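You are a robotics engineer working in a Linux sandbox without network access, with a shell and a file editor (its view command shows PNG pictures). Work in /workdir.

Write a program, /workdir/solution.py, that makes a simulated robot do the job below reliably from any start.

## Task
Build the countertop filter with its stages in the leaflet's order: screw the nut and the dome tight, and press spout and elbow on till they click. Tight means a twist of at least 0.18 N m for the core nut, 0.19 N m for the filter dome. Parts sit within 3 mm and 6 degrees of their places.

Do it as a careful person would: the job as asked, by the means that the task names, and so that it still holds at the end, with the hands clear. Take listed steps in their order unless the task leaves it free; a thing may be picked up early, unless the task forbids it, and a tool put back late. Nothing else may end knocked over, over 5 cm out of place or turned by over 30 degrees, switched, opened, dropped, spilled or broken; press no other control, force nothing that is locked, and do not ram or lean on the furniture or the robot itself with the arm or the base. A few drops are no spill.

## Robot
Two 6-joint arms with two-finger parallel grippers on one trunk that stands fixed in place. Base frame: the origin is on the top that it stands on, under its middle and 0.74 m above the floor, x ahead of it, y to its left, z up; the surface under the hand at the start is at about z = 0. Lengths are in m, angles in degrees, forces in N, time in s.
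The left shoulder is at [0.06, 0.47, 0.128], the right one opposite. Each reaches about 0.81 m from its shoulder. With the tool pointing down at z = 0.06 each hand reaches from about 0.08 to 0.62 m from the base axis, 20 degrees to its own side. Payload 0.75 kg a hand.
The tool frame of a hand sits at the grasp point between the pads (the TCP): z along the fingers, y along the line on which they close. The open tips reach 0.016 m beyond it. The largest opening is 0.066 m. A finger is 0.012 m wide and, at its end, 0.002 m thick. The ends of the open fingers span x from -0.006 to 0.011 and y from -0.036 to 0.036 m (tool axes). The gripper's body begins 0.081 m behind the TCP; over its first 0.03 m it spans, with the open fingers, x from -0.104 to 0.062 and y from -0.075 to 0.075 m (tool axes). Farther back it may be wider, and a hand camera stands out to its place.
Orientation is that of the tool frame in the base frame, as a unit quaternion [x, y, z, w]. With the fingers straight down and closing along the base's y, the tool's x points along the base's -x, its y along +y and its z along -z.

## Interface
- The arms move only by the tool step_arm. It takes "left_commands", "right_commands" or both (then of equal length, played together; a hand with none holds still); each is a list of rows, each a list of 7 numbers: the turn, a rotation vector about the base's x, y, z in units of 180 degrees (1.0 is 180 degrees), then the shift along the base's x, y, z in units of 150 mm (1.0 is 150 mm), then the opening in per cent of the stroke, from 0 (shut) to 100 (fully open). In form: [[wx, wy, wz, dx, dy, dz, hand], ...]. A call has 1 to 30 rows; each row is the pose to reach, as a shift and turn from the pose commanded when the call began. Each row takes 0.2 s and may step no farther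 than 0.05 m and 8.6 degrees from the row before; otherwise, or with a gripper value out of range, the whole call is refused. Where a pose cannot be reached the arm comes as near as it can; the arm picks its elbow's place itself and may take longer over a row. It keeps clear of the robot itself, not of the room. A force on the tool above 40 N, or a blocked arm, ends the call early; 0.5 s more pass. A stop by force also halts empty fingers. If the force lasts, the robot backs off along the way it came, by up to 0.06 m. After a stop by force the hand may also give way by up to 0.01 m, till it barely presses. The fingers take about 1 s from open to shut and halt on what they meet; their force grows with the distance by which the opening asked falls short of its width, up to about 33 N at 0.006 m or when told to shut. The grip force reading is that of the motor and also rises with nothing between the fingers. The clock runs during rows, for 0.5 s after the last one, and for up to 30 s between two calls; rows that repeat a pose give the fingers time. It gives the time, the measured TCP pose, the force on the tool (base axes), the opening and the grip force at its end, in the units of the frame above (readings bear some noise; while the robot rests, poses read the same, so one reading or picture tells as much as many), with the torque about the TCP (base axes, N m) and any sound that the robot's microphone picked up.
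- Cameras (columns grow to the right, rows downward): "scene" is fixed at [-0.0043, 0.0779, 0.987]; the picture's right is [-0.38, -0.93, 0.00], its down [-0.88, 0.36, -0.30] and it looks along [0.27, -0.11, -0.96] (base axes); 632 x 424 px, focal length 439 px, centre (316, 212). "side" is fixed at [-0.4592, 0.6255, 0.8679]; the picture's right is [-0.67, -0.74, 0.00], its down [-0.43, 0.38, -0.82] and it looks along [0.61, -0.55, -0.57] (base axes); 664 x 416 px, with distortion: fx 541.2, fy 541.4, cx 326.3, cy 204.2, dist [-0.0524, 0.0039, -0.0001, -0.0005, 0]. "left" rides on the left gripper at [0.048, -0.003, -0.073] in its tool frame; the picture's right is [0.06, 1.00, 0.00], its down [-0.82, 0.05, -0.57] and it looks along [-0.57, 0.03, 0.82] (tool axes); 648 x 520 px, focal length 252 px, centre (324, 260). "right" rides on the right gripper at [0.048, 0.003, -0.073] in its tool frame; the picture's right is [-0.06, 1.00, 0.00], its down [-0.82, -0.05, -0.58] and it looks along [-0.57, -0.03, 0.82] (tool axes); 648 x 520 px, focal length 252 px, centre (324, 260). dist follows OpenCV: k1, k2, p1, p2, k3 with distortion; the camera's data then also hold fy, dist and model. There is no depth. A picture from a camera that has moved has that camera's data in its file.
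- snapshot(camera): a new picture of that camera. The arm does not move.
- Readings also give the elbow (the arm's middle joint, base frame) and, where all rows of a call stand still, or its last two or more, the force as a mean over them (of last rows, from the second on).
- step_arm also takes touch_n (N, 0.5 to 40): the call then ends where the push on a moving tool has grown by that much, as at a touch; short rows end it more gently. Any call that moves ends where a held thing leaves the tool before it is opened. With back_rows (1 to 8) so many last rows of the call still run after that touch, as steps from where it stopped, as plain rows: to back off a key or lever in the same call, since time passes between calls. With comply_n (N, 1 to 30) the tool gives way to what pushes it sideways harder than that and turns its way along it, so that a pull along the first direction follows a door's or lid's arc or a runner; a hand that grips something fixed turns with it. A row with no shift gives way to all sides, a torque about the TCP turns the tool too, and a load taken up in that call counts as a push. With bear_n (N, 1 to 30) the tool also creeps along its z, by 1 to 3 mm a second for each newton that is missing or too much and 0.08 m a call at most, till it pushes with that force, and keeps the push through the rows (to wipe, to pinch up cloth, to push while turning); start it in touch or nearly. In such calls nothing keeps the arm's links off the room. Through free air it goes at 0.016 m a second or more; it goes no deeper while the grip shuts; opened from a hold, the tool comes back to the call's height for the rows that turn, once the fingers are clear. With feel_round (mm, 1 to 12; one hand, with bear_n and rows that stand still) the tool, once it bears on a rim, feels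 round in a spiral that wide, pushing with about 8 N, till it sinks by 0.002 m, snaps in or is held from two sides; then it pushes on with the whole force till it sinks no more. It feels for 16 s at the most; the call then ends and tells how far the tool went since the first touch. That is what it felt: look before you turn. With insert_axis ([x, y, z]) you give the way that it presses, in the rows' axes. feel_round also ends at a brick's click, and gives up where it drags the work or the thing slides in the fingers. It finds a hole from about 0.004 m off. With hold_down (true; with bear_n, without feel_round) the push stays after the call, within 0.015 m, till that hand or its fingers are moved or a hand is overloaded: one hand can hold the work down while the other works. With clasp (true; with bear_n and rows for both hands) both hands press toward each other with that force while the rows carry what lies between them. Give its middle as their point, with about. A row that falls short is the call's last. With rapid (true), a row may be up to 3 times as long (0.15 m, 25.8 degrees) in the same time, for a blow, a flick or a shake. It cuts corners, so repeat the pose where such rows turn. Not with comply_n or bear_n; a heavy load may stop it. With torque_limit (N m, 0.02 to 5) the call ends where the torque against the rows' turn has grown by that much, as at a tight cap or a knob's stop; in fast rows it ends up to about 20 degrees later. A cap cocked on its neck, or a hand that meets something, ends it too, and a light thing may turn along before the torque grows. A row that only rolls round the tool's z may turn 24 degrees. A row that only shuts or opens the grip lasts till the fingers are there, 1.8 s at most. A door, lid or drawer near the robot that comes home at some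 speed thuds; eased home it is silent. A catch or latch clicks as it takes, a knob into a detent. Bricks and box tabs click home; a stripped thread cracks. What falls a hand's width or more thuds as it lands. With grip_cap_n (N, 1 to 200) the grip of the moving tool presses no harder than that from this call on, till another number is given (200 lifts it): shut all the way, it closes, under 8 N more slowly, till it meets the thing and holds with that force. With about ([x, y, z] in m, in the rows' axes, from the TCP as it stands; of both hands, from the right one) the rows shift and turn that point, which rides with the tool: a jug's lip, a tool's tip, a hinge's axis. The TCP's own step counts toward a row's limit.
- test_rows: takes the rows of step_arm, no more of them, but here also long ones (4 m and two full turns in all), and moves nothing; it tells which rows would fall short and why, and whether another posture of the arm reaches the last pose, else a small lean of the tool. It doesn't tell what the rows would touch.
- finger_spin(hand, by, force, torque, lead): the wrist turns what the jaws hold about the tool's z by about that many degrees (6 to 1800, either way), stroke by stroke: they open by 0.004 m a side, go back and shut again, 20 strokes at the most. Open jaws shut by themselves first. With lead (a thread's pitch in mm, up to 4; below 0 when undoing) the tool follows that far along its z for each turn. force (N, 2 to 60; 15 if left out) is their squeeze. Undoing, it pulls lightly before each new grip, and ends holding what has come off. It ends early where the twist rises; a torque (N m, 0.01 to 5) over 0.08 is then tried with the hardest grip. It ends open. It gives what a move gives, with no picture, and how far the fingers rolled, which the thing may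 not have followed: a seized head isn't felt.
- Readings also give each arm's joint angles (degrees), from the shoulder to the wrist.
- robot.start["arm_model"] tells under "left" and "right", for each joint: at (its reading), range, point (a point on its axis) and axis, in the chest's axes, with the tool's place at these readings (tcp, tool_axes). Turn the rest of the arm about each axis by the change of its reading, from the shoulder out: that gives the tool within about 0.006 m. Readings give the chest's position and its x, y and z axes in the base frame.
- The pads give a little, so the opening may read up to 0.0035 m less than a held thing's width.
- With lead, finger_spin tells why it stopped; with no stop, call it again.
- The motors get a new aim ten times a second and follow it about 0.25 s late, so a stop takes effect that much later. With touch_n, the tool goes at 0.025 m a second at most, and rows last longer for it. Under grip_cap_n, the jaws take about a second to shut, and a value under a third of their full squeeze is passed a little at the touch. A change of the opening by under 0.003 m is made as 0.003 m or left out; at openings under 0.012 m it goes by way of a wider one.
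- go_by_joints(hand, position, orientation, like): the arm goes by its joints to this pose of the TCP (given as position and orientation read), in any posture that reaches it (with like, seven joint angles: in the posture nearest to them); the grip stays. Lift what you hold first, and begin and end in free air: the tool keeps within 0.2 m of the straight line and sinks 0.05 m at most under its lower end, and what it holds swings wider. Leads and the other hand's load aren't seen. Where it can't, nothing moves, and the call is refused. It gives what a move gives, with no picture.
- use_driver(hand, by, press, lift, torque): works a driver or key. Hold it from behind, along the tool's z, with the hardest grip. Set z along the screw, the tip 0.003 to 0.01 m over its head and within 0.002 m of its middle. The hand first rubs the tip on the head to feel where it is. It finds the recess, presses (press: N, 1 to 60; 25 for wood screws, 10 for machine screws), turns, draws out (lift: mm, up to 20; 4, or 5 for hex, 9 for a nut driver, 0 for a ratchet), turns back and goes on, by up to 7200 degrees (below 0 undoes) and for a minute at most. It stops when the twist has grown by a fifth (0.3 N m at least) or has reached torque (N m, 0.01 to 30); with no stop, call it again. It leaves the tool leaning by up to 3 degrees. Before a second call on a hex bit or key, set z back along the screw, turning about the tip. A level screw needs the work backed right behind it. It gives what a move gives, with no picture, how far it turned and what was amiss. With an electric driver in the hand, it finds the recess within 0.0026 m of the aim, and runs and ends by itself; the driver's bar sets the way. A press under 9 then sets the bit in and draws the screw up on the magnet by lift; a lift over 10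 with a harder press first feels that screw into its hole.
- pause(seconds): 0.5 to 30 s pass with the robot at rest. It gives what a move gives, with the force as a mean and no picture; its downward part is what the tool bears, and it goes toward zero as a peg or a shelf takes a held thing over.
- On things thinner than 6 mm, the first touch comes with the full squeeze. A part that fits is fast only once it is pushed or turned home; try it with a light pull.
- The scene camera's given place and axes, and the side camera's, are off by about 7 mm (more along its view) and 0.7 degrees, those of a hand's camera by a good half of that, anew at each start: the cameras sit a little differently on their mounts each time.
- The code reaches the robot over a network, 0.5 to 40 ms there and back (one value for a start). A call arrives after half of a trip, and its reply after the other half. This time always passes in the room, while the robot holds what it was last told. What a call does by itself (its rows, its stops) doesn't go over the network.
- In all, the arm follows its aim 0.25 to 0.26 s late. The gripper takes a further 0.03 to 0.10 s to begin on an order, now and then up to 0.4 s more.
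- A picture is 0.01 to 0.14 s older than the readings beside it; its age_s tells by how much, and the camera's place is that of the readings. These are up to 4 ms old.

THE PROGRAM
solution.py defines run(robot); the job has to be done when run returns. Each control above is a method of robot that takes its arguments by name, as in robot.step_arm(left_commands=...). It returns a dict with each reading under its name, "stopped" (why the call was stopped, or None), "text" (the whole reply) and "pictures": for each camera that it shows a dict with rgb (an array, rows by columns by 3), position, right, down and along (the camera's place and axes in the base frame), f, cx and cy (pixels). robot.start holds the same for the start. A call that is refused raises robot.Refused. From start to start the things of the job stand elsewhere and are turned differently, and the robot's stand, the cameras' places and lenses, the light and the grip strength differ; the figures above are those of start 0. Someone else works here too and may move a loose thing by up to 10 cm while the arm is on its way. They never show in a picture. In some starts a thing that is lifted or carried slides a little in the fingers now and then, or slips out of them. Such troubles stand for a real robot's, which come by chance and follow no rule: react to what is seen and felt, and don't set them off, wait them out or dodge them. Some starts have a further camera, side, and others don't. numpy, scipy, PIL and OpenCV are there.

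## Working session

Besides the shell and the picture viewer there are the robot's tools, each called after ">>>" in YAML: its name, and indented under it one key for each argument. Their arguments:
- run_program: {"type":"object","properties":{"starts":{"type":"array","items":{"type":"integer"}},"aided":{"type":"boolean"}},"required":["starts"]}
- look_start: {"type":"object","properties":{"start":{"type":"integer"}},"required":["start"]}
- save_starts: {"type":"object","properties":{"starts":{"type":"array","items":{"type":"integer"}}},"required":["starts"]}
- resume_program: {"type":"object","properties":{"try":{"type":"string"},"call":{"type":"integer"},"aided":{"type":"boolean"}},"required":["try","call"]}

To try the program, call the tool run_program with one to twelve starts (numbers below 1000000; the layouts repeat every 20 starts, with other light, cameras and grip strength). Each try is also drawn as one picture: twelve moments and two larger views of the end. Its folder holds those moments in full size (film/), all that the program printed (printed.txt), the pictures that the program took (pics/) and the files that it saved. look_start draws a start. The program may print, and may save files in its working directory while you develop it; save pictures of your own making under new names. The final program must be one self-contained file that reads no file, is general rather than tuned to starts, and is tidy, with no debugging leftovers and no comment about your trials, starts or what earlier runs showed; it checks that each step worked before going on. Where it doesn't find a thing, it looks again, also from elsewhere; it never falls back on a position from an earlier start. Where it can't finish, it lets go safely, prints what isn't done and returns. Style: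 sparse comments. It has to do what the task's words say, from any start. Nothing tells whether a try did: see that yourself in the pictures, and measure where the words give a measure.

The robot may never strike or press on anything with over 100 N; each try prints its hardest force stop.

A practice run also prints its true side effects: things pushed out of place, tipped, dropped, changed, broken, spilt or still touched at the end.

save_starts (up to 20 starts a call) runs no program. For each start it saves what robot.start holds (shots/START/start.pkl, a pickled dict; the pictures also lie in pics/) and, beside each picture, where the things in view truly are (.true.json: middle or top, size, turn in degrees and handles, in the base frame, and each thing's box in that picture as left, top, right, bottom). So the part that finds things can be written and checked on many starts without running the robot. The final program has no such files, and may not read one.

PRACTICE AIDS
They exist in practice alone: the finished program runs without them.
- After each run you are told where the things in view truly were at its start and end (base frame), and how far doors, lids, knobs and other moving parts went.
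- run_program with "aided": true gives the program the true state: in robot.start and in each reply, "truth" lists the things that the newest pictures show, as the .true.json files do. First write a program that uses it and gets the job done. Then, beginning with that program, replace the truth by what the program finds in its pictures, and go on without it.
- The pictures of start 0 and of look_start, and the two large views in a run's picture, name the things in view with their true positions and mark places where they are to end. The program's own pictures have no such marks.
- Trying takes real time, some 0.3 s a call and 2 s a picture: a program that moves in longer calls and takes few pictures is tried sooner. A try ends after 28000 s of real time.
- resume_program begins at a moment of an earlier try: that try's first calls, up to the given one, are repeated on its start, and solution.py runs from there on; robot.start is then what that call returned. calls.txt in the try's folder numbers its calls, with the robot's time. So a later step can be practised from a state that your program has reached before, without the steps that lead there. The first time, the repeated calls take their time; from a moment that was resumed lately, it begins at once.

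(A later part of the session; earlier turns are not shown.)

```bash
cd /workdir; cat src/5_parts* src/6_job*
```

```text
class Part:
    """A part of the filter, in a frame at the middle of its underside.

    seat: its place on the base. bulk: cylinders that enclose it. width: between the fingers.
    grasps: tool poses in its frame, by lean and yaw. entry: the top of what it goes over.
    rests: the height at which it lies on the tray. turning: the hand's height on it for screwing.
    """

    def __init__(self, name, shape, seat, bulk, width, grasps, entry=STUD_TOP, rests=0.004, squeeze=20, turning=0.0):
        self.name, self.shape, self.seat, self.bulk, self.width = name, shape, frame(seat), bulk, width
        self.grasps, self.entry, self.rests, self.squeeze, self.turning = grasps, entry, rests, squeeze, turning
        self.round, self.level, self.weak = not seat[:2].any(), seat[2], np.zeros(grasps.shape[:-2], bool)
        self.points = np.concatenate([centre + radius * spokes(unit(b - a), 8) for a, b, radius in bulk
                                      for centre in np.linspace(a, b, 2 + int(np.linalg.norm(b - a) / 0.02))])
        self.height = self.points[:, 2].max()

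    def allow(self, grasps):
        """Adds grasps that will do for carrying the part, though not for pressing it home."""
        self.grasps, self.weak = np.r_[self.grasps, grasps], np.r_[self.weak, np.ones(len(grasps), bool)]


# In the tool frame: the middle of the pads, and the fingers' lowest corner when the hand leans.
PAD, TIP = np.array([0.0025, 0, 0.009]), np.array([0.008, 0, 0.016])
ALL_ROUND = np.arange(0, 360, 10.0)


def grasps(hold, leans, yaws=ALL_ROUND, pad=PAD):
    return pointing(hold, np.array(yaws, float), np.array(leans, float)[:, None]) @ frame(-pad)


def disc(name, shape, radius, height, level, holds, **more):
    return Part(name, shape, level * Z, [(ORIGIN, height * Z, radius)], 2 * radius, holds, **more)


SEAL = disc('core seal', washer_shape('red', 0.01885, 0.004), 0.01885, 0.004, BOSS_TOP, grasps(0.005 * Z, [38]),
            rests=0.012, squeeze=200)
STAGES = [disc(name + ' stage', stage_shape(colour), 0.022, 0.02, BOSS_TOP + 0.004 + 0.02 * k, grasps(0.013 * Z, [35]))
          for k, (name, colour) in enumerate([('sediment', 'white'), ('alloy', 'gold'), ('carbon', 'black'),
                                              ('mineral', 'pink'), ('stone', 'green')])]
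PLATE = disc('pressure plate', washer_shape('grey', 0.0208, 0.008), 0.0208, 0.008, BOSS_TOP + 0.104,
             grasps(0.0085 * Z, [0, 10]), rests=0.012)
NUT = disc('core nut', nut_shape(), 0.0142, 0.014, BOSS_TOP + 0.112, grasps(0.0105 * Z, [0], pad=PAD * Z),
           turning=0.021)
DOME = disc('filter dome', dome_shape(), 0.029, 0.163, SLAB_TOP, grasps(0.152 * Z, [15, 20, 25, 30, 35]),
            turning=0.16)

# The spout's tube slips in the fingers unless their tips bear on the sleeve. Held higher up,
# its hook has to point away from the camera, or it hides the sleeve.
HOOK = tube_shape().solids[1:]
BY_FOOT = np.array([tool for tool in grasps(0.0365 * Z, [35, 40, 45, 50, 60], pad=TIP).reshape(-1, 4, 4)
                    if distance(transform(tool, np.r_[hand_points(0.01), hand_points(0.03)]), HOOK) > 0.01])
BY_NECK = grasps(0.108 * Z, range(-20, 41, 10), [-90])[:, 0]
SPOUT = Part('spout', tube_shape().add(sleeve_shape(), np.eye(4)), OUTLET + COLLAR_TOP * Z,
             [(ORIGIN, 0.034 * Z, 0.01), *tube_shape().solids], 0.0094, BY_FOOT, NIPPLE_TOP, squeeze=200)
SPOUT.allow(BY_NECK)

# Held by its branch, the elbow can be reached in more ways, but it tips when pushed hard.
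BRANCH = 0.0232 * Z
BY_SLEEVE = grasps(BRANCH - 0.002 * X, [-50, -40, -35, -30, 40, 45, 50, 60], [0, 180]).reshape(-1, 4, 4)
BY_BRANCH = np.array([frame(BRANCH - 0.02 * X) @ turned(X, roll) @ grasps(ORIGIN, range(-40, 41, 10), [0, 180])
                      for roll in range(-45, 46, 15)]).reshape(-1, 4, 4)
ELBOW = Part('inlet elbow', elbow_shape(), INLET + COLLAR_TOP * Z,
             [(ORIGIN, 0.034 * Z, 0.01), (BRANCH, BRANCH - 0.028 * X, 0.01)], 0.0196, BY_SLEEVE, NIPPLE_TOP, squeeze=200)
ELBOW.allow(BY_BRANCH)
ON_TOP = grasps(0.034 * Z, [15, 20, 25, 35], pad=TIP)
PARTS = [SEAL, *STAGES, PLATE, NUT, DOME, SPOUT, ELBOW]

BASE, SOCKET = base_shape(), socket_shape()
SOCKETED = tube_shape().add(SOCKET, np.eye(4))
BASE_BULK = [(x * X, x * X + SLAB_TOP * Z, 0.06) for x in (-0.035, 0, 0.035)] + [
    (ORIGIN, BOSS_TOP * Z, 0.025), (ORIGIN, STUD_TOP * Z, 0.006),
    (OUTLET, OUTLET + NIPPLE_TOP * Z, 0.008), (INLET, INLET + NIPPLE_TOP * Z, 0.008)]
TRUNK = [(ORIGIN, 0.05 * Z, 0.05), (ORIGIN, Z, 0.03)]
PEDESTAL = [(ORIGIN, 0.2 * Z, 0.115)]


BACK_OFF = 0.045


def levelled(pose):
    return upright(pose[:3, 3], heading(pose[:, 0]))


def mask(view, solids):
    for a, b, radius in solids:
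        view.cover(np.concatenate([end + radius * spokes(unit(b - a), 16) for end in (a, b)]))


class Bench:
    """What is where on the table, and how the arms get about among it."""

    def __init__(self, robot):
        self.robot = robot
        self.arms = {side: Arm(robot, side) for side in ('left', 'right')}
        self.base, self.places, self.built = None, {}, []
        self.held, self.grasp, self.firm = None, None, False
        self.fixtures = TRUNK + [solid for arm in self.arms.values()
                                 for solid in placed(PEDESTAL, frame(arm.shoulder * FLAT))]
        self.far, self.shunned = None, []

    def obstacles(self, without=None):
        solids = list(self.fixtures)
        if self.base is not None:
            solids += placed(BASE_BULK, self.base)
        for part, pose in [*self.places.items(), *((part, self.base @ part.seat) for part in self.built)]:
            if part is not without:
                solids += placed(part.bulk, pose)
        return solids

    def clearance(self, tools, points, without=None):
        """How far points on the hand keep from things, the table, the wall and the leaflet that leans behind."""
        points = transform(tools, points)
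        height = points[..., 2]
        behind = np.maximum((self.far or 0.45) + 0.4 * height - points[..., 0], height - 0.28)
        room = np.min([behind, height, points[..., 1] - WALL], axis=0)
        return np.minimum(distance(points, self.obstacles(without)), room.min(-1))

    def forearm_room(self, arm, joints):
        elbow, wrist = np.moveaxis(arm.chain(joints)[1][..., [2, 4], :], -2, 0)
        standing = self.obstacles()[len(self.fixtures):]
        return distance(np.linspace(elbow, wrist, 12, axis=-2), standing) - 0.055

    def cost(self, arm, tools, opening=FULL_OPENING, without=None, lift=0.0):
        """How awkward tool poses are; with lift, also coming down to them from so high and backing off again."""
        joints, room = arm.solve(tools)
        poses = [tools]
        if lift:
            poses += [raised(tools, lift), tools @ frame(-min(BACK_OFF, lift) * Z)]
            room = np.min([room] + [arm.solve(pose, joints)[1] for pose in poses[1:]], axis=0)
        cost = np.abs(joints[..., 3]) / 60 + np.abs(joints[..., 5]) / 200 + np.maximum(25 - room, 0) / 10
        for pose in self.shunned:
            apart = np.linalg.norm(gap(tools, pose).reshape(*cost.shape, 2, 3), axis=-1)
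            cost += 3 * (apart < (0.35, 0.08)).all(-1)
        cost[(room < 2) | (self.forearm_room(arm, joints) < 0.005)] = np.inf
        for pose, wanted in zip(poses, (0.012, 0.025, 0.02)) if (room >= 2).any() else ():
            clear = self.clearance(pose[room >= 2], hand_points(opening), without)
            cost[room >= 2] += 100 * np.maximum(wanted - clear, 0) + 1000 * np.maximum(-clear, 0)
        return cost

    def ways(self, arm, tool):
        """Paths that rise, swing over and go down to a pose."""
        start = arm.tool
        low, high = sorted((start[2, 3], tool[2, 3]))
        levels = low + np.arange(0, 0.28, 0.03)
        if self.held:
            levels = levels[np.argsort(abs(levels - high))]
        for level, slant in itertools.product(levels, (0, 1)):
            legs = []
            for end, seed in ((start, arm.joints), (tool, None)):
                rise = max(level - end[2, 3], 0) * (Z - slant * end[:3, 2] * FLAT / max(-end[2, 2], 0.5))
                legs.append(arm.solve(frame(np.linspace(ORIGIN, rise, 2 + int(np.linalg.norm(rise) / 0.03))) @ end, seed))
            (up, room_up), (down, room_down) = legs
            if min(room_up.min(), room_down.min()) > min(room_up[0], 0) - 0.5:
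                path = np.r_[up[1:], arm.swing_path(up[-1], down[-1]), down[-2::-1]]
                yield path[np.r_[np.abs(np.diff(path, axis=0)).max(1) > 1e-3, True]]

    def detour(self, arm, tool, margin, most):
        """A path round things, found by growing a tree of random moves from either end."""
        def free(a, b):
            return margin(np.linspace(a, b, 2 * len(arm.swing_path(a, b)) + 2)[1:], most) > 0

        random, trees = np.random.default_rng(len(self.shunned)), ([[arm.joints]], [[arm.solve(tool)[0]]])
        for k in range(500 if most > 0.02 else 2000):
            own, other = trees[k % 2], trees[1 - k % 2]
            branch = own[int(len(own) * random.random() ** 0.5)]
            change = random.normal(size=6) * spread(14, 60) * random.uniform(0.2, 1)
            joints, room = arm.solve(nudge(arm.tool_at(branch[-1]), change), branch[-1])
            if room > 1 and free(branch[-1], joints):
                own.append(branch + [joints])
                nearest = other[random.integers(len(other))]
                if free(joints, nearest[-1]):
                    corners = (own[-1] + nearest[::-1])[::-1 if k % 2 else 1]
                    break
        else:
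            return None
        path, here = [], 0
        while here < len(corners) - 1:
            there = next(k for k in range(len(corners) - 1, here, -1) if k == here + 1 or free(corners[here], corners[k]))
            path += [*arm.swing_path(corners[here], corners[there]), corners[there]]
            here = there

    def travel(self, arm, tool):
        """Goes to a pose by a way that keeps the arm and what it holds clear of things."""
        points = hand_points(max(arm.width, arm.opening))
        if self.held:
            points = np.r_[points, transform(self.grasp, self.held.points)]
        ends = np.array([arm.tool, tool])
        at_ends = self.clearance(ends, points)

        def margin(path, most=0.025):
            tools = arm.tool_at(path)
            away = np.linalg.norm(tools[:, None, :3, 3] - ends[:, :3, 3], axis=2)
            wanted = np.minimum(most, (at_ends - 0.004 + 0.15 * away).min(1))
            return min((self.clearance(tools, points) - wanted).min(), self.forearm_room(arm, path).min())

        path = next((path for path in self.ways(arm, tool) if margin(path) > 0), None)
        for most in (0.025, 0.012):
            if path is None:
                log('   detour', most)  #D
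                path = self.detour(arm, tool, margin, most)
        log('travel', arm.side, 1000 * tool[:3, 3], 'margin %.1f' % (1000 * margin(path) if path is not None else -99), 1000 * at_ends, None if path is None else len(path))  #D
        if stopped := 'no clear way' if path is None else arm.follow(path):
            self.shunned.append(tool)
            raise Trouble(f'the {arm.side} arm did not get there: {stopped}')

    def park(self, arm):
        tool = pointing(arm.shoulder + [0.14, -0.01 * np.sign(arm.shoulder[1]), 0.16], 0, 0)
        if np.linalg.norm(gap(arm.tool, tool)[3:]) > 0.03:
            self.travel(arm, tool)

    def look_at(self, arm, target, side, lean, reach, roll=0):
        """Takes a picture with the target in its free part, from about so many degrees to the side."""
        aside, steeper = np.mgrid[-60:61:15, 0:31:10].reshape(2, -1)
        tools = pointing(ORIGIN, heading(target - arm.shoulder) + side + aside, lean - steeper) @ turned(Z, roll)
        sight = arm.mount[:3, 3] + reach * rotate(arm.mount, unit(np.array([0, -0.42, 1])))
        tools = frame(target - rotate(tools, sight)) @ tools
        cost = self.cost(arm, tools) + np.abs(aside) / 30 + steeper / 15
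        if cost.min() > 10:
            raise Trouble(f'the {arm.side} arm finds no place to look from')
        self.travel(arm, tools[cost.argmin()])
        return arm.look()
```

```bash
cd /workdir; cat src/7_sight* src/8_work*
```

```text
class Scene(Bench):
    """Finds things in the pictures."""

    def assembly(self):
        shape = Shape().add(BASE, np.eye(4))
        for part in self.built:
            shape.add(part.shape, part.seat)
        return shape

    def survey(self):
        """Finds the base and the loose parts with the scene camera."""
        for arm in self.arms.values():
            self.park(arm)
        view = View(self.robot.snapshot(camera='scene')['pictures']['scene'])
        low, high, yaws = np.array([0.08, -0.55]), np.array([0.55, 0.55]), np.arange(0, 360, 10)
        if self.base is None:
            self.base = scan(view, BASE, low, high, 0, yaws, 0.005)[0][1]
        else:
            centre, yaws = self.base[:2, 3], heading(self.base[:, 0]) + np.arange(-60, 61, 10)
            self.base = scan(view, self.assembly(), centre - 0.13, centre + 0.13, 0, yaws, 0.005)[0][1]
        self.base = levelled(refine([view], self.assembly(), self.base, spread((0.1, 0.1, 4), (3, 3, 0.1))).pose)
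        log('base', 1000 * self.base[:3, 3], heading(self.base[:, 0]))  #D
        mask(view, placed(BASE_BULK, self.base))
        for part in self.built:
            mask(view, placed(part.bulk, self.base @ part.seat))
        for part in (DOME, *STAGES, ELBOW, SEAL, NUT, PLATE):
            if part not in self.built and part is not self.held and not self.is_on(part):
                found = scan(view, part.shape, low, high, part.rests, [0] if part.round else np.arange(0, 360, 45), 0.003)
                self.places[part] = found[0][1]
                mask(view, placed(part.bulk, found[0][1]))
                log(part.name, 1000 * found[0][1][:2, 3], [round(float(s), 2) for s, _ in found])  #D
        self.far = self.far or max(pose[0, 3] for pose in self.places.values()) + 0.07

    def is_on(self, part):
        """Whether a part is let go on its seat or over it, though not yet checked."""
        if part not in self.places:
            return False
        return np.linalg.norm(gap(self.base @ part.seat, self.places[part])[3:5]) < 0.006

    def calibrate(self, arm):
        arm.opening = FULL_OPENING
        arm.find_mount()
        shape, place, sightings = self.assembly(), self.base[:3, 3], []
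        for side, lean, reach, roll in ((0, 15, 0.31, 0), (0, 15, 0.29, 60), (0, 15, 0.29, -60), (45, 30, 0.26, 20),
                                        (-45, 30, 0.26, -20), (0, 45, 0.22, 0), (0, 25, 0.25, 0)):
            try:
                view = self.look_at(arm, place + 0.03 * Z, side, lean, reach, roll)
            except Trouble as trouble:
                log(trouble)  #D
                continue
            rough = spread((3, 3, 5), (20, 20, 8)) if len(sightings) < 3 else spread(1.2, 5)
            fit = refine([view], shape, self.base, rough, 4000, 3)
            note('base', view, fit)  #D
            if fit.quality > 0.5:
                sightings.append((view, fit))
                self.base, misfits = arm.calibrate(sightings, place)
        if len(sightings) < 4 or misfits.max() > 16:
            raise Trouble(f'the {arm.side} camera does not show the base where it should be')
        arm.calibrated = True

    def see_base(self, view, sigma=spread((0.3, 0.3, 1.5), (3, 3, 1))):
        fit = refine([view], self.assembly(), self.base, sigma)
        note('base', view, fit, 'moved', 1000 * gap(self.base, fit.pose)[3:])  #D
        if fit.quality < 0.5:
            raise Trouble('the base is not where it was')
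        self.base = levelled(fit.pose)

    def see_held(self, arm, view):
        part, pads = self.held, arm.tool @ frame(PAD)
        shape = Shape(part.shape.roughness).add(part.shape, frame(-PAD) @ self.grasp)
        masked, view.free = view.free, view.free if part is SPOUT else view.bare
        for sigma, count in ((spread(3, 2), 1500), (spread(12, 5), 8000)):
            fit = refine([view], shape, pads, sigma, count, 2)
            note('held', view, fit, 'moved', 1000 * gap(pads, fit.pose)[3:], np.degrees(gap(pads, fit.pose)[:3]))  #D
            if fit.quality > 0.6:
                break
        if fit.quality < 0.45:
            raise Trouble(f'the {part.name} is not to be seen in the hand')
        self.grasp, view.free = inverse(arm.tool) @ fit.pose @ frame(-PAD) @ self.grasp, masked
        mask(view, placed(part.bulk, arm.tool @ self.grasp))

    def see_seated(self, view, part):
        """Measures the base, and the part on it; returns how far that is above its seat."""
        whole = view.free.copy()
        mask(view, placed(part.bulk, self.places[part]))
        before = self.base
        self.see_base(view)
        view.free, guess = whole, self.base @ inverse(before) @ self.places[part]
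        fit = refine([view], part.shape, guess, spread((1.5, 1.5, 0.01 if part.round else 4), (1, 1, 3)))
        off = gap(self.base @ part.seat, fit.pose)
        note('seated', view, fit, 'off', 1000 * off[3:], np.degrees(off[:3]))  #D
        if fit.quality < 0.45 or fit.colour < 0.08:
            raise Trouble(f'the {part.name} is not to be seen on the base')
        self.places[part] = fit.pose
        return off[5]

    def spot(self, view, part, reach):
        """Looks for a loose part within reach of where it was. Returns whether it is there."""
        centre, yaws = self.places[part][:2, 3], [0] if part.round else np.arange(0, 360, 15)
        for _, pose in scan(view, part.shape, centre - reach, centre + reach, part.rests, yaws, 0.003, 2):
            fit = refine([view], part.shape, pose, spread((0.5, 0.5, 0.01 if part.round else 8), (3, 3, 2)))
            note('spot ' + part.name, view, fit)  #D
            if fit.quality > 0.5 and fit.colour > (0.1 if part is ELBOW else 0.25):
                self.places[part] = levelled(fit.pose)
                return True
        return False

    def spot_spout(self, view, centre):
        leans = frame(ORIGIN, rotation(np.radians(1.7) * np.r_[[ORIGIN], spokes(Z, 10)]))
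        turns = (leans[:, None] @ turned(Z, np.arange(0, 360, 3.0))).reshape(-1, 4, 4)
        for _, pose in scan(view, SOCKET, centre - 0.16, centre + 0.16, SPOUT.rests, [0], 0.003, 3):
            foot = refine([view], SOCKET, pose, spread((0.3, 0.3, 0.01), (3, 3, 1)))
            if foot.quality > 0.6:
                poses = upright(foot.pose[:3, 3]) @ turns
                poses = poses[np.argsort(-match([view], SPOUT.shape, poses, 0.0015, 200))[:8]]
                fit = max((Fit([view], SOCKETED, pose, spread((1, 1, 3), 1)) for pose in poses), key=lambda f: f.quality)
                note('spot spout', view, fit)  #D
                if fit.quality > 0.77 and fit.count > 115:
                    self.places[SPOUT] = fit.pose
                    return True
        return False

    def find_spout(self, arm):
        """The spout is too thin for the scene camera, and stands among the parts that go on last."""
        centre = np.mean([self.places[part][:3, 3] for part in (PLATE, NUT, DOME, ELBOW) if part in self.places], axis=0)
        for side, lean in ((-25, 30), (25, 30), (-50, 35), (0, 20), (50, 35)):
            if self.spot_spout(self.look_at(arm, centre + 0.06 * Z, side, lean, 0.32), centre[:2]):
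                return
        raise Trouble('the spout is not to be seen')

    def inspect(self, arm, part):
        """Looks over the part and its neighbours before the hand goes down among them."""
        arm.opening = FULL_OPENING
        target = self.places[part][:3, 3]
        view = self.look_at(arm, target + part.height / 3 * Z, 0, 15, 0.27 + part.height / 4)
        for other, pose in list(self.places.items()):
            shown = view.free[view.index(view.project(pose[:3, 3] + other.height / 3 * Z))]
            if other is not SPOUT and (other is part or shown and np.linalg.norm(pose[:3, 3] - target) < 0.2):
                if not (self.spot(view, other, 0.018) or self.spot(view, other, 0.13)) and other is part:
                    raise Trouble(f'the {part.name} is not where it was')


SHOULDER = 0.148


class Handling(Scene):
    """Takes parts up and brings them to the base."""

    def plan(self, arm, part):
        """The grasp that suits both the part's place and its seat."""
        there = self.cost(arm, self.base @ part.seat @ part.grasps, part.width + 0.01, part, part.entry + 0.015 - part.level)
        cost = self.cost(arm, self.places[part] @ part.grasps, part.width + 0.02, part, 0.05) + 1.5 * part.weak
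        cost += there.min(1, keepdims=True) if part.round else there
        log('plan', part.name, np.unravel_index(cost.argmin(), cost.shape), cost.min())  #D
        if cost.min() > 20:
            raise Trouble(f'there is no room to grasp the {part.name}')
        self.firm = not part.weak.flat[cost.argmin()]
        return part.grasps.reshape(-1, 4, 4)[cost.argmin()]

    def pick(self, arm, part):
        self.inspect(arm, part)
        grasp = self.plan(arm, part)
        arm.opening = min(part.width + 0.022, FULL_OPENING)
        hover = max(0.022, part.height + 0.008 - transform(grasp, TIP)[2])
        stand_off = grasp @ frame(-0.05 * Z) if part is SPOUT else raised(grasp, hover)
        for _ in range(3):
            guess = self.places[part]
            self.travel(arm, guess @ stand_off)
            view = arm.look()
            shape, sigma = SOCKETED if part is SPOUT else part.shape, spread((1, 1, 0.01 if part.round else 4), 3)
            fit = refine([view], shape, guess, sigma)
            note(part.name, view, fit, 'moved', 1000 * gap(guess, fit.pose)[3:])  #D
            if fit.quality < 0.55:
                raise Trouble(f'the {part.name} is not where it was')
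            self.places[part] = fit.pose if part is SPOUT else levelled(fit.pose)
            if np.linalg.norm(gap(guess, fit.pose)[3:]) < 0.006:
                break
        if part is not SPOUT:
            arm.settle(self.places[part] @ raised(stand_off, -0.008), 0.001, 0.004)
        self.close_on(arm, part, grasp)
        arm.move(raised(arm.tool, 0.045 if part is SPOUT else 0.025), 0.01, rest=0)

    def close_on(self, arm, part, grasp):
        goal = self.places[part] @ grasp
        if part is SPOUT:
            arm.settle(goal @ frame(-0.04 * Z), 0.0015, 0.004)
            arm.move(goal @ frame(-0.006 * Z), 0.012)
        if arm.lower(goal, 6) > 0.004:
            raise Trouble(f'the fingers are held up above the {part.name}')
        arm.settle(goal, 0.001, 0.002, 1)
        arm.grip(0, part.squeeze)
        log('gripped', 1000 * arm.width, arm.reply[arm.side + '_gripper_force'])  #D
        if not -0.005 < arm.width - part.width < 0.003:
            raise Trouble(f'the fingers did not close on the {part.name}')
        self.held, self.grasp = part, inverse(arm.tool) @ self.places.pop(part)

    def over(self, level, yaw=0.0):
        """The tool pose that holds the part over its seat at this height; a round one with the hand along yaw."""
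        part, tool = self.held, inverse(self.grasp)
        if part.round:
            tool = turned(Z, yaw - facing(tool) - heading(self.base[:, 0])) @ tool
        return raised(self.base @ part.seat @ tool, level - part.level)

    def misplaced(self, arm):
        """How far the held part is beside its seat's axis, how high it is above the base, and how much it leans."""
        pose = inverse(self.base) @ arm.tool @ self.grasp
        return np.linalg.norm(pose[:2, 3] - self.held.seat[:2, 3]), pose[2, 3], angle(pose[:3, 2], Z)

    def see_both(self, arm):
        view = arm.look()
        self.see_held(arm, view)
        self.see_base(view)
        log('   misplaced', np.array(self.misplaced(arm)) * [1000, 1000, 1])  #D

    def centre(self, arm, level, yaw, within):
        for _ in range(4):
            arm.settle(self.over(level, yaw), min(within, 0.0008), 0.002)
            self.see_both(arm)
            aside, _, lean = self.misplaced(arm)
            if aside < within and lean < 1.5:
                break

    def approach(self, arm, within):
        """Brings the held part just above what it goes over. Returns the hand's yaw there."""
        part = self.held
        tools = self.over(part.level, ALL_ROUND if part.round else 0).reshape(-1, 4, 4)
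        yaw = ALL_ROUND[self.cost(arm, tools, part.width + 0.01, part, part.entry + 0.015 - part.level).argmin()]
        tool = self.over(part.entry + 0.015, yaw)
        away = rotate(tool, arm.mount[:3, 3]) if part.round else rotate(self.base, part.seat[:3, 3])
        shares = np.array([1, 0.7, 0.4, 0])
        tools = frame(np.outer(shares, (0.05 if part is DOME else 0.02) * unit(away * FLAT))) @ tool
        self.travel(arm, tools[(self.cost(arm, tools, part.width, part) - 2 * shares).argmin()])
        self.see_both(arm)
        self.centre(arm, part.entry + 0.006, yaw, within)
        checkpoint(self, part.name + ' above', yaw=yaw)  #D
        return yaw

    def thread(self, arm, level, yaw, most, hop=0.0014):
        """Lowers the held part to this height. Where it is held up, it is lifted and tried a little aside."""
        ahead = unit(rotate(arm.tool, -arm.mount[:3, 3]) * FLAT)
        across, left = np.cross(Z, ahead), 0
        for shift in hop * np.array([ORIGIN, ahead, -ahead, across, -across]):
            goal = frame(shift) @ self.over(level, yaw)
            if left:
                arm.ease()
                arm.settle(raised(goal, left + 0.004), 0.0006, 0.002)
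            if (left := arm.lower(goal, most)) < 0.004:
                self.base = frame(shift) @ self.base
                return
        raise Trouble(f'the {self.held.name} is held up above its seat')

    def release(self, arm, play=0.012):
        arm.ease()
        self.places[self.held] = arm.tool @ self.grasp
        arm.grip(min(self.held.width + play, FULL_OPENING))
        self.held = None

    def back_off(self, arm):
        """Draws the hand back along its fingers; at the end of its reach, less far or leaning."""
        for lean, share in itertools.product((0, -10, -20), (1, 0.8, 0.6)):
            tool = arm.tool @ turned(Y, lean) @ frame(-share * BACK_OFF * Z)
            if arm.solve(tool, arm.joints)[1] > 0:
                return arm.move(tool, 0.015)

    def come_to(self, arms, part, holds, opening):
        """Brings the best placed arm in front of a part that is on the base. Returns it and its hold."""
        holds = holds.reshape(-1, 4, 4)
        costs = [self.cost(arm, self.places[part] @ holds, opening, part, BACK_OFF) for arm in arms]
        chosen, best = np.unravel_index(np.argmin(costs + np.arange(len(arms))[:, None]), np.shape(costs))
        log('come to', part.name, arms[chosen].side, np.min(costs, 1))  #D
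        arm = self.take_turn(arms[chosen])
        arm.opening = max(opening, 0.03)
        self.travel(arm, self.places[part] @ holds[best] @ frame(-BACK_OFF * Z))
        self.see_seated(arm.look(), part)
        return arm, holds[best]

    def take_turn(self, arm):
        """Gets the other arm out of the way, and this one ready."""
        self.park(next(other for other in self.arms.values() if other is not arm))
        if not arm.calibrated:
            self.calibrate(arm)
        return arm

    def withdraw(self, arm):
        """Gets the hand clear after a step went wrong. What it still holds is lifted off the base."""
        arm.ease()
        if self.held and self.held.width - 0.005 < arm.width < self.held.width + 0.003:
            aside, level, _ = self.misplaced(arm)
            if aside < 0.03 and level < self.held.entry + 0.01:
                arm.move(raised(arm.tool, self.held.entry + 0.015 - level), 0.01)
        elif self.clearance(arm.tool, hand_points(arm.width)) < 0.02:
            arm.grip(min(max(arm.width + 0.012, 0.03), FULL_OPENING))
            self.back_off(arm)
```

```bash
cd /workdir; cat src/9_job* src/0_dev.txt exp/f1.py exp/f2.py; cat tools/show.sh tools/build.py tools/ed.py; ls runs | tail -20
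```

```text
SNUG, TIGHT = 0.12, 0.26
STROKE = 165


class Job(Handling):
    """Each part is put on, and then made fast."""

    def slide_on(self, arm, part):
        yaw = self.approach(arm, 0.0012)
        self.thread(arm, max(SHOULDER - 0.008, part.level), yaw, 7)
        arm.lower(self.over(part.level - 0.0005, yaw), 12, 0.025)
        self.release(arm)
        self.back_off(arm)
        self.see_seated(arm.look(), part)

    def push_on(self, arm, part):
        """The seal is a snug fit: it has to meet the core's shoulder squarely."""
        yaw = self.approach(arm, 0.0012)
        self.centre(arm, SHOULDER + 0.005, yaw, 0.0006)
        for most in (10, 18, 25, 32):
            arm.lower(self.over(SHOULDER - 0.014, yaw), most, 0.006)
            self.see_both(arm)
            aside, level, lean = self.misplaced(arm)
            if level < SHOULDER - 0.008 or lean > 4 or aside > 0.0028:
                break
        if level > SHOULDER - 0.008:
            raise Trouble('the seal does not go onto the core')
        arm.lower(self.over(part.level, yaw), 28, 0.018, 0.008)
        self.release(arm)

    def press_down(self, arm, part):
        """Presses on a disc with a fingertip on either side of the core, till it is seen to be seated."""
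        if part is not SEAL and self.places[part][2, 3] - self.base[2, 3] < part.level + 0.002:
            return
        yaw = facing(arm.tool)
        for ahead in (0, 0.002, -0.002):
            tool = pointing(self.base[:3, 3], yaw, 38) @ frame(-TIP - ahead * X)
            top = self.places[part][2, 3] - self.base[2, 3] + part.height
            arm.settle(raised(tool, top + 0.008), 0.001)
            arm.grip(0.022)
            arm.lower(raised(tool, part.level + part.height - 0.004), 25, 0.008, 0)
            self.places[part] = raised(self.base @ part.seat, transform(arm.tool, TIP)[2] - part.level - part.height)
            arm.ease()
            arm.opening = 0.05
            self.back_off(arm)
            if self.see_seated(arm.look(), part) < 0.0018:
                return
        raise Trouble(f'the {part.name} does not go down')

    def set_nut(self, arm, part):
        yaw = self.approach(arm, 0.001)
        self.thread(arm, part.level + 0.006, yaw, 5)
        arm.relax()
        arm.roll(STROKE, torque_limit=SNUG)
        tell(arm, 'started')  #D
        self.release(arm, 0.028)

    def set_dome(self, arm, part):
        yaw = self.approach(arm, 0.001)
        self.thread(arm, SHOULDER - 0.014, yaw, 6)
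        for level in (0.115, 0.05):
            arm.lower(self.over(level, yaw), 6, 0.025)
            self.see_both(arm)
        self.thread(arm, part.level + 0.005, yaw, 6)
        self.release(arm)

    def stand_over(self, arm, part):
        """Centres the open hand upright on the nut or the dome. Returns how far that is above its seat."""
        left = self.see_seated(arm.look(), part)
        hold = transform(self.places[part], (part.turning - left) * Z)
        arm.settle(pointing(hold, facing(arm.tool), 0), 0.001, 0.003, 1.0)
        arm.relax()
        return left

    def turn(self, arm, part, final):
        """One stroke clockwise, ending open. Returns whether it was stopped by the twist."""
        opening = arm.opening
        arm.grip(0, 200 if final else 12)
        tell(arm, 'grip')  #D
        if abs(arm.width - part.width) > 0.005:
            raise Trouble(f'the fingers did not close on the {part.name}')
        if final:
            arm.move(arm.tool, push=12)
            stopped = arm.roll(arm.joints[5] + 40, 2, torque_limit=TIGHT)
        else:
            stopped = arm.roll(STROKE, torque_limit=SNUG)
        tell(arm, 'turned')  #D
        arm.relax()
        arm.grip(opening)
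        truly(self.robot, arm.side, part.name, 'filter base')  #D
        return 'torque' in (stopped or '')

    def tighten(self, arm, part):
        """Turns quickly with a light grip till the part seats, then slowly with a firm one up to the twist."""
        self.stand_over(arm, part)
        snug = False
        for _ in range(16):
            if not snug or arm.joints[5] > STROKE - 40:
                arm.roll(arm.joints[5] - 180 if snug else -STROKE)
            left = self.stand_over(arm, part)
            final = snug and left < 0.002
            if final: checkpoint(self, part.name + ' snug')  #D
            snug = self.turn(arm, part, final)
            if final and snug:
                arm.roll(0)
                left = self.see_seated(arm.look(), part)
                arm.move(arm.tool @ turned(Y, -20))
                self.back_off(arm)
                if left < 0.002:
                    return
                break
        raise Trouble(f'the {part.name} does not get tight')

    def plug_on(self, arm, part):
        self.approach(arm, 0.001)
        self.thread(arm, part.level + 0.002, 0, 7)
        truly(self.robot, arm.side, part.name, 'filter base')  #D
        self.push_home(arm, part, 32 if self.firm else 9)

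    def clicked(self):
        return any(arm.clicked for arm in self.arms.values())

    def push_home(self, arm, part, most):
        if not self.clicked():
            arm.lower(self.over(part.level - 0.008), most, 0.004, 0)
        self.release(arm, 0.02 if part is SPOUT else 0.012)
        self.places[part] = self.base @ part.seat
        self.back_off(arm)
        self.see_seated(arm.look(), part)
        truly(self.robot, arm.side, part.name, 'filter base')  #D

    def press_home(self, arm, part):
        """Till it has clicked, presses on the spout's sleeve or on top of the elbow, with either hand."""
        arms = [arm, self.arms['left']]
        for _ in range(2):
            if self.clicked():
                break
            checkpoint(self, part.name + ' loose')  #D
            arm, hold = self.come_to(arms, part, BY_FOOT if part is SPOUT else ON_TOP, 0.03 if part is SPOUT else 0)
            if part is SPOUT:
                self.close_on(arm, part, hold)
                self.push_home(arm, part, 32)
            else:
                arm.grip(0, 10)
                arm.settle(raised(self.places[part] @ hold, 0.006), 0.001)
                arm.lower(raised(self.base @ part.seat @ hold, -0.006), 32, 0.004, 0)
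                arm.ease()
                arm.opening = 0.04
                self.back_off(arm)
                self.see_seated(arm.look(), part)
                truly(self.robot, arm.side, part.name, 'filter base')  #D
        if not self.clicked():
            raise Trouble(f'the {part.name} does not click')

    def install(self, part):
        arm = self.arms['left' if part in (SEAL, *STAGES) else 'right']
        put_on, make_fast = {
            SEAL: (self.push_on, self.press_down), NUT: (self.set_nut, self.tighten), DOME: (self.set_dome, self.tighten),
            SPOUT: (self.plug_on, self.press_home), ELBOW: (self.plug_on, self.press_home),
        }.get(part, (self.slide_on, self.press_down))
        for hand in self.arms.values():
            hand.clicked = False
        for attempt in range(ATTEMPTS):
            try:
                if attempt:
                    for hand in self.arms.values():
                        self.withdraw(hand)
                    if self.held and not self.held.width - 0.005 < arm.width < self.held.width + 0.003:
                        self.held = None
                    self.survey()
                self.take_turn(arm)
                if arm.side == 'right' and not (SPOUT in self.places or SPOUT in self.built or self.held):
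                    self.find_spout(arm)
                if not self.held:
                    checkpoint(self, part.name)  #D
                    self.pick(arm, part)
                put_on(arm, part)
                make_fast(arm, part)
                self.places.pop(part)
                return self.built.append(part)
            except Trouble as trouble:
                log('TROUBLE', trouble)  #D
        raise Trouble(f'the {part.name} could not be fitted')


ATTEMPTS = 4


def run(robot):
    job = Job(robot)
    try:
        job.survey()
        for part in PARTS:
            job.install(part)
        for arm in job.arms.values():
            job.park(arm)
    except Trouble as trouble:
        print('Not done:', trouble)


import os, pickle, time
np.set_printoptions(precision=2, suppress=True, linewidth=200)
DEV = dict(calls=[], trace=[], n=0, t=0, quiet=False, out='.')
def log(*a):
    with open(DEV['out'] + '/log.txt', 'a') as f:
        print('%3d %5.1f' % (DEV['n'], DEV['t']), *[('%.2f' % x) if isinstance(x, float) else x for x in a], file=f)
def trace(kind, **k): DEV['trace'].append((kind, k))
def note(tag, view, fit, *a):
    log(tag, 'q %.2f n %d c %.2f' % (fit.quality, fit.count, getattr(fit, 'colour', 0)), 1000 * fit.pose[:3, 3], 'tilt', np.degrees(fit.pose[:2, 2]), 'yaw %.1f' % heading(fit.pose[:, 0]), *a)
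    im = np.clip(view.image[..., ::-1], 0, 255).astype(np.uint8).copy(); im[~view.free] //= 2
    im = cv2.resize(im, None, fx=2, fy=2)
    if id(view) in getattr(fit, 'marks', {}):
        for p, o, g in zip(*fit.marks[id(view)]):
            cv2.circle(im, tuple(map(int, (2 * p + 0.5).round())), 1, (0, 255, 0) if abs(o) < 1 and g > 0.034 else (0, 0, 255), -1)
    os.makedirs(DEV['out'] + '/fits', exist_ok=True)
    cv2.imwrite(DEV['out'] + '/fits/%03d_%s.jpg' % (DEV['n'], tag.replace(' ', '_')), im, [1, 85])
class Recorder:
    def __init__(s, robot):
        s.robot, s.start, s.Refused = robot, robot.start, robot.Refused
        s.keep('start', {}, robot.start)
    def keep(s, name, k, r):
        r = dict(r)
        if 'pictures' in r:
            r['pictures'] = {c: dict(p, rgb=cv2.imencode('.png', p['rgb'], [16, 1])[1]) for c, p in r['pictures'].items()}
        with open('calls.pkl', 'ab') as f: pickle.dump((name, k, r), f)
    def __getattr__(s, name):
        def call(**k):
            DEV['n'] += 1
            r = getattr(s.robot, name)(**k); s.keep(name, k, r)
            DEV['t'] = r.get('t', DEV['t']); DEV['truth'] = r.get('truth', DEV.get('truth'))
            usual = ('stops so far', 'left_', 'right_', 'chest', 't:', 'left joints allow', 'right joints allow', 'taken', 'truth')
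            odd = [l for l in r['text'].split('\n') if l and not l.startswith(usual)]
            if odd and name != 'snapshot': log('      >>', name, odd)
            return r
        return call
class _Out(pickle.Pickler):
    def persistent_id(s, o): return o.name if isinstance(o, Part) else None
class _In(pickle.Unpickler):
    def persistent_load(s, n): return next(p for p in PARTS if p.name == n)
def checkpoint(job, tag, **extra):
    log('=====', tag)
    st = dict(job={k: v for k, v in job.__dict__.items() if k not in ('robot', 'arms')}, n=DEV['n'], extra=extra,
              arms={h: {k: v for k, v in a.__dict__.items() if k != 'robot'} for h, a in job.arms.items()})
    with open(DEV['out'] + '/ck_%03d_%s.pkl' % (DEV['n'], tag.replace(' ', '_')), 'wb') as f: _Out(f).dump(st)
def restore(robot, path):
    st = _In(open(path, 'rb')).load(); job = Job.__new__(Job); job.__dict__.update(st['job']); job.robot = robot; job.arms = {}
    for h, d in st['arms'].items():
        a = job.arms[h] = Arm.__new__(Arm); a.__dict__.update(d); a.robot = robot
    DEV['n'] = st['n']; job.__dict__.setdefault('shunned', [])
    return job, st['extra']
def truly(robot, camera, *names):
    r = robot.snapshot(camera=camera)
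    for t in (r.get('truth') or {}).get('things', []) if isinstance(r.get('truth'), dict) else r.get('truth') or []:
        if any(n in t['name'] for n in names): log('   TRUE', t['name'], t['centre'], 'yaw', t.get('yaw'), 'tilt', t.get('tilt'), t.get('foot_top_z'))
    return r
def layout(robot):
    p = np.array(robot.start['left_position'] + robot.start['right_position'])
    T = robot.start['truth']; T = T.get('things', T) if isinstance(T, dict) else T
    b = next(t for t in T if t['name'] == 'filter base')
    import json
    def base(s):
        J = json.load(open('/workdir/shots/%d/pics/000_scene.true.json' % s)); J = J.get('things', J) if isinstance(J, dict) else J
        return next(t for t in J if t['name'] == 'filter base')['centre']
    return int(np.argmin([np.linalg.norm(np.subtract(base(s), b['centre'])) for s in range(20)]))
def tell(arm, tag):
    log(tag, 1000 * arm.tool[:3, 3], 'tilt', np.degrees(arm.tool[:2, 2]), 'j5 %.1f' % arm.joints[5], arm.force, arm.reply[arm.side + '_ft_torque'], 'w %.1f' % (1000 * arm.width), 'push %.1f' % arm.push)
_run0 = run
def run(robot):
    try: _run0(robot)
    except Exception:
        import traceback; log(traceback.format_exc()); print('CRASH', traceback.format_exc(limit=-1)[-300:])
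_run0 = run
def run(robot):
    global ATTEMPTS
    s = layout(robot); log('layout', s)
    if s not in FULL: PARTS[:] = [DOME, SPOUT, ELBOW]
    ATTEMPTS = 3
    try: _run0(robot)
    except Exception:
        import traceback; log(traceback.format_exc()); print('CRASH', traceback.format_exc(limit=-1)[-300:])
FULL = (16, 0, 7)
show () 
{ 
    awk -v a=$2 -v b=$3 '$1>=a && $1<=b' runs/$1/log.txt | grep -v ' cpu\|dome tray' | sed 's/  */ /g; s/\[ /[/g; s/ \]/]/g' | cut -c1-${4:-160}
}
import sys,glob,re
final='final' in sys.argv; extra=[a for a in sys.argv[1:] if a.endswith('.py')]
files=sorted(glob.glob('/workdir/src/[1-9]_*.py'))
txt=''.join(open(f).read() for f in files)
if final:
    txt=''.join(l for l in txt.splitlines(True) if not l.rstrip().endswith('#D'))
else:
    txt+=open('/workdir/src/0_dev.txt').read()+''.join('\n\n'+open(f).read() for f in extra)
    txt+='''
_run = run
def run(robot):
    t0 = time.process_time()
    try: _run(Recorder(robot))
    finally:
        pickle.dump(DEV['trace'], open('trace.pkl', 'wb')); log('cpu', time.process_time() - t0)
'''
open('/workdir/solution.py','w').write(txt); compile(txt,'solution.py','exec'); print(len(txt.splitlines()),'lines')
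def sub(f,a,b):
    f='/workdir/src/'+[x for x in __import__('os').listdir('/workdir/src') if x.startswith(str(f))][0]
    t=open(f).read(); assert t.count(a)==1,(f,a[:80],t.count(a)); open(f,'w').write(t.replace(a,b))
027_start16
028_start0
028_start16
028_start3
028_start5
028_start8
028_start9
029_start0
029_start16
029_start3
029_start5
029_start8
029_start9
030_start0
030_start10
030_start16
030_start3
030_start5
030_start7
030_start8
```

View /workdir/start0/pics/000_scene.png

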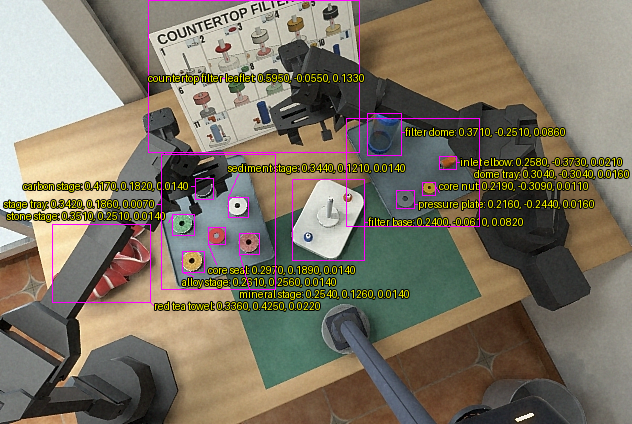

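```bash
cd /workdir; ls shots | tr '\n' ' '; ls shots/0/pics; python3 - <<'E'
import json,cv2,numpy as np,glob
tiles=[]
for s in range(20):
    best=None
    for cam in ('scene','side'):
        try: J=json.load(open(f'shots/{s}/pics/000_{cam}.true.json'))
        except: continue
        J=J.get('things',J) if isinstance(J,dict) else J
        for t in J:
            if 'leaflet' in t['name']:
                if cam=='scene': best=(cam,t)
    if s==0: print(best)
    cam,t=best
    im=cv2.imread(f'shots/{s}/pics/000_{cam}.png')
    l,tp,r,b=[int(v) for v in t['box']]
    c=im[max(tp,0):b,max(l,0):r]
    tiles.append(cv2.resize(c,(380,270),interpolation=cv2.INTER_CUBIC))
cv2.imwrite('v/a.png',np.vstack([np.hstack(tiles[i*4:i*4+4]) for i in range(5)]))
E
```

```text
0 1 10 11 12 13 14 15 16 17 18 19 2 3 4 5 6 7 8 9 000_left.json
000_left.png
000_left.true.json
000_right.json
000_right.png
000_right.true.json
000_scene.json
000_scene.png
000_scene.true.json
000_side.json
000_side.png
000_side.true.json
('scene', {'name': 'countertop filter leaflet', 'centre': [0.595, -0.055, 0.133], 'size': [0.42, 0.193, 0.265], 'yaw': -90.0, 'tilt': 0, 'foot_top_z': [0.0, 0.265], 'box': [148, 0, 359, 152]})
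```

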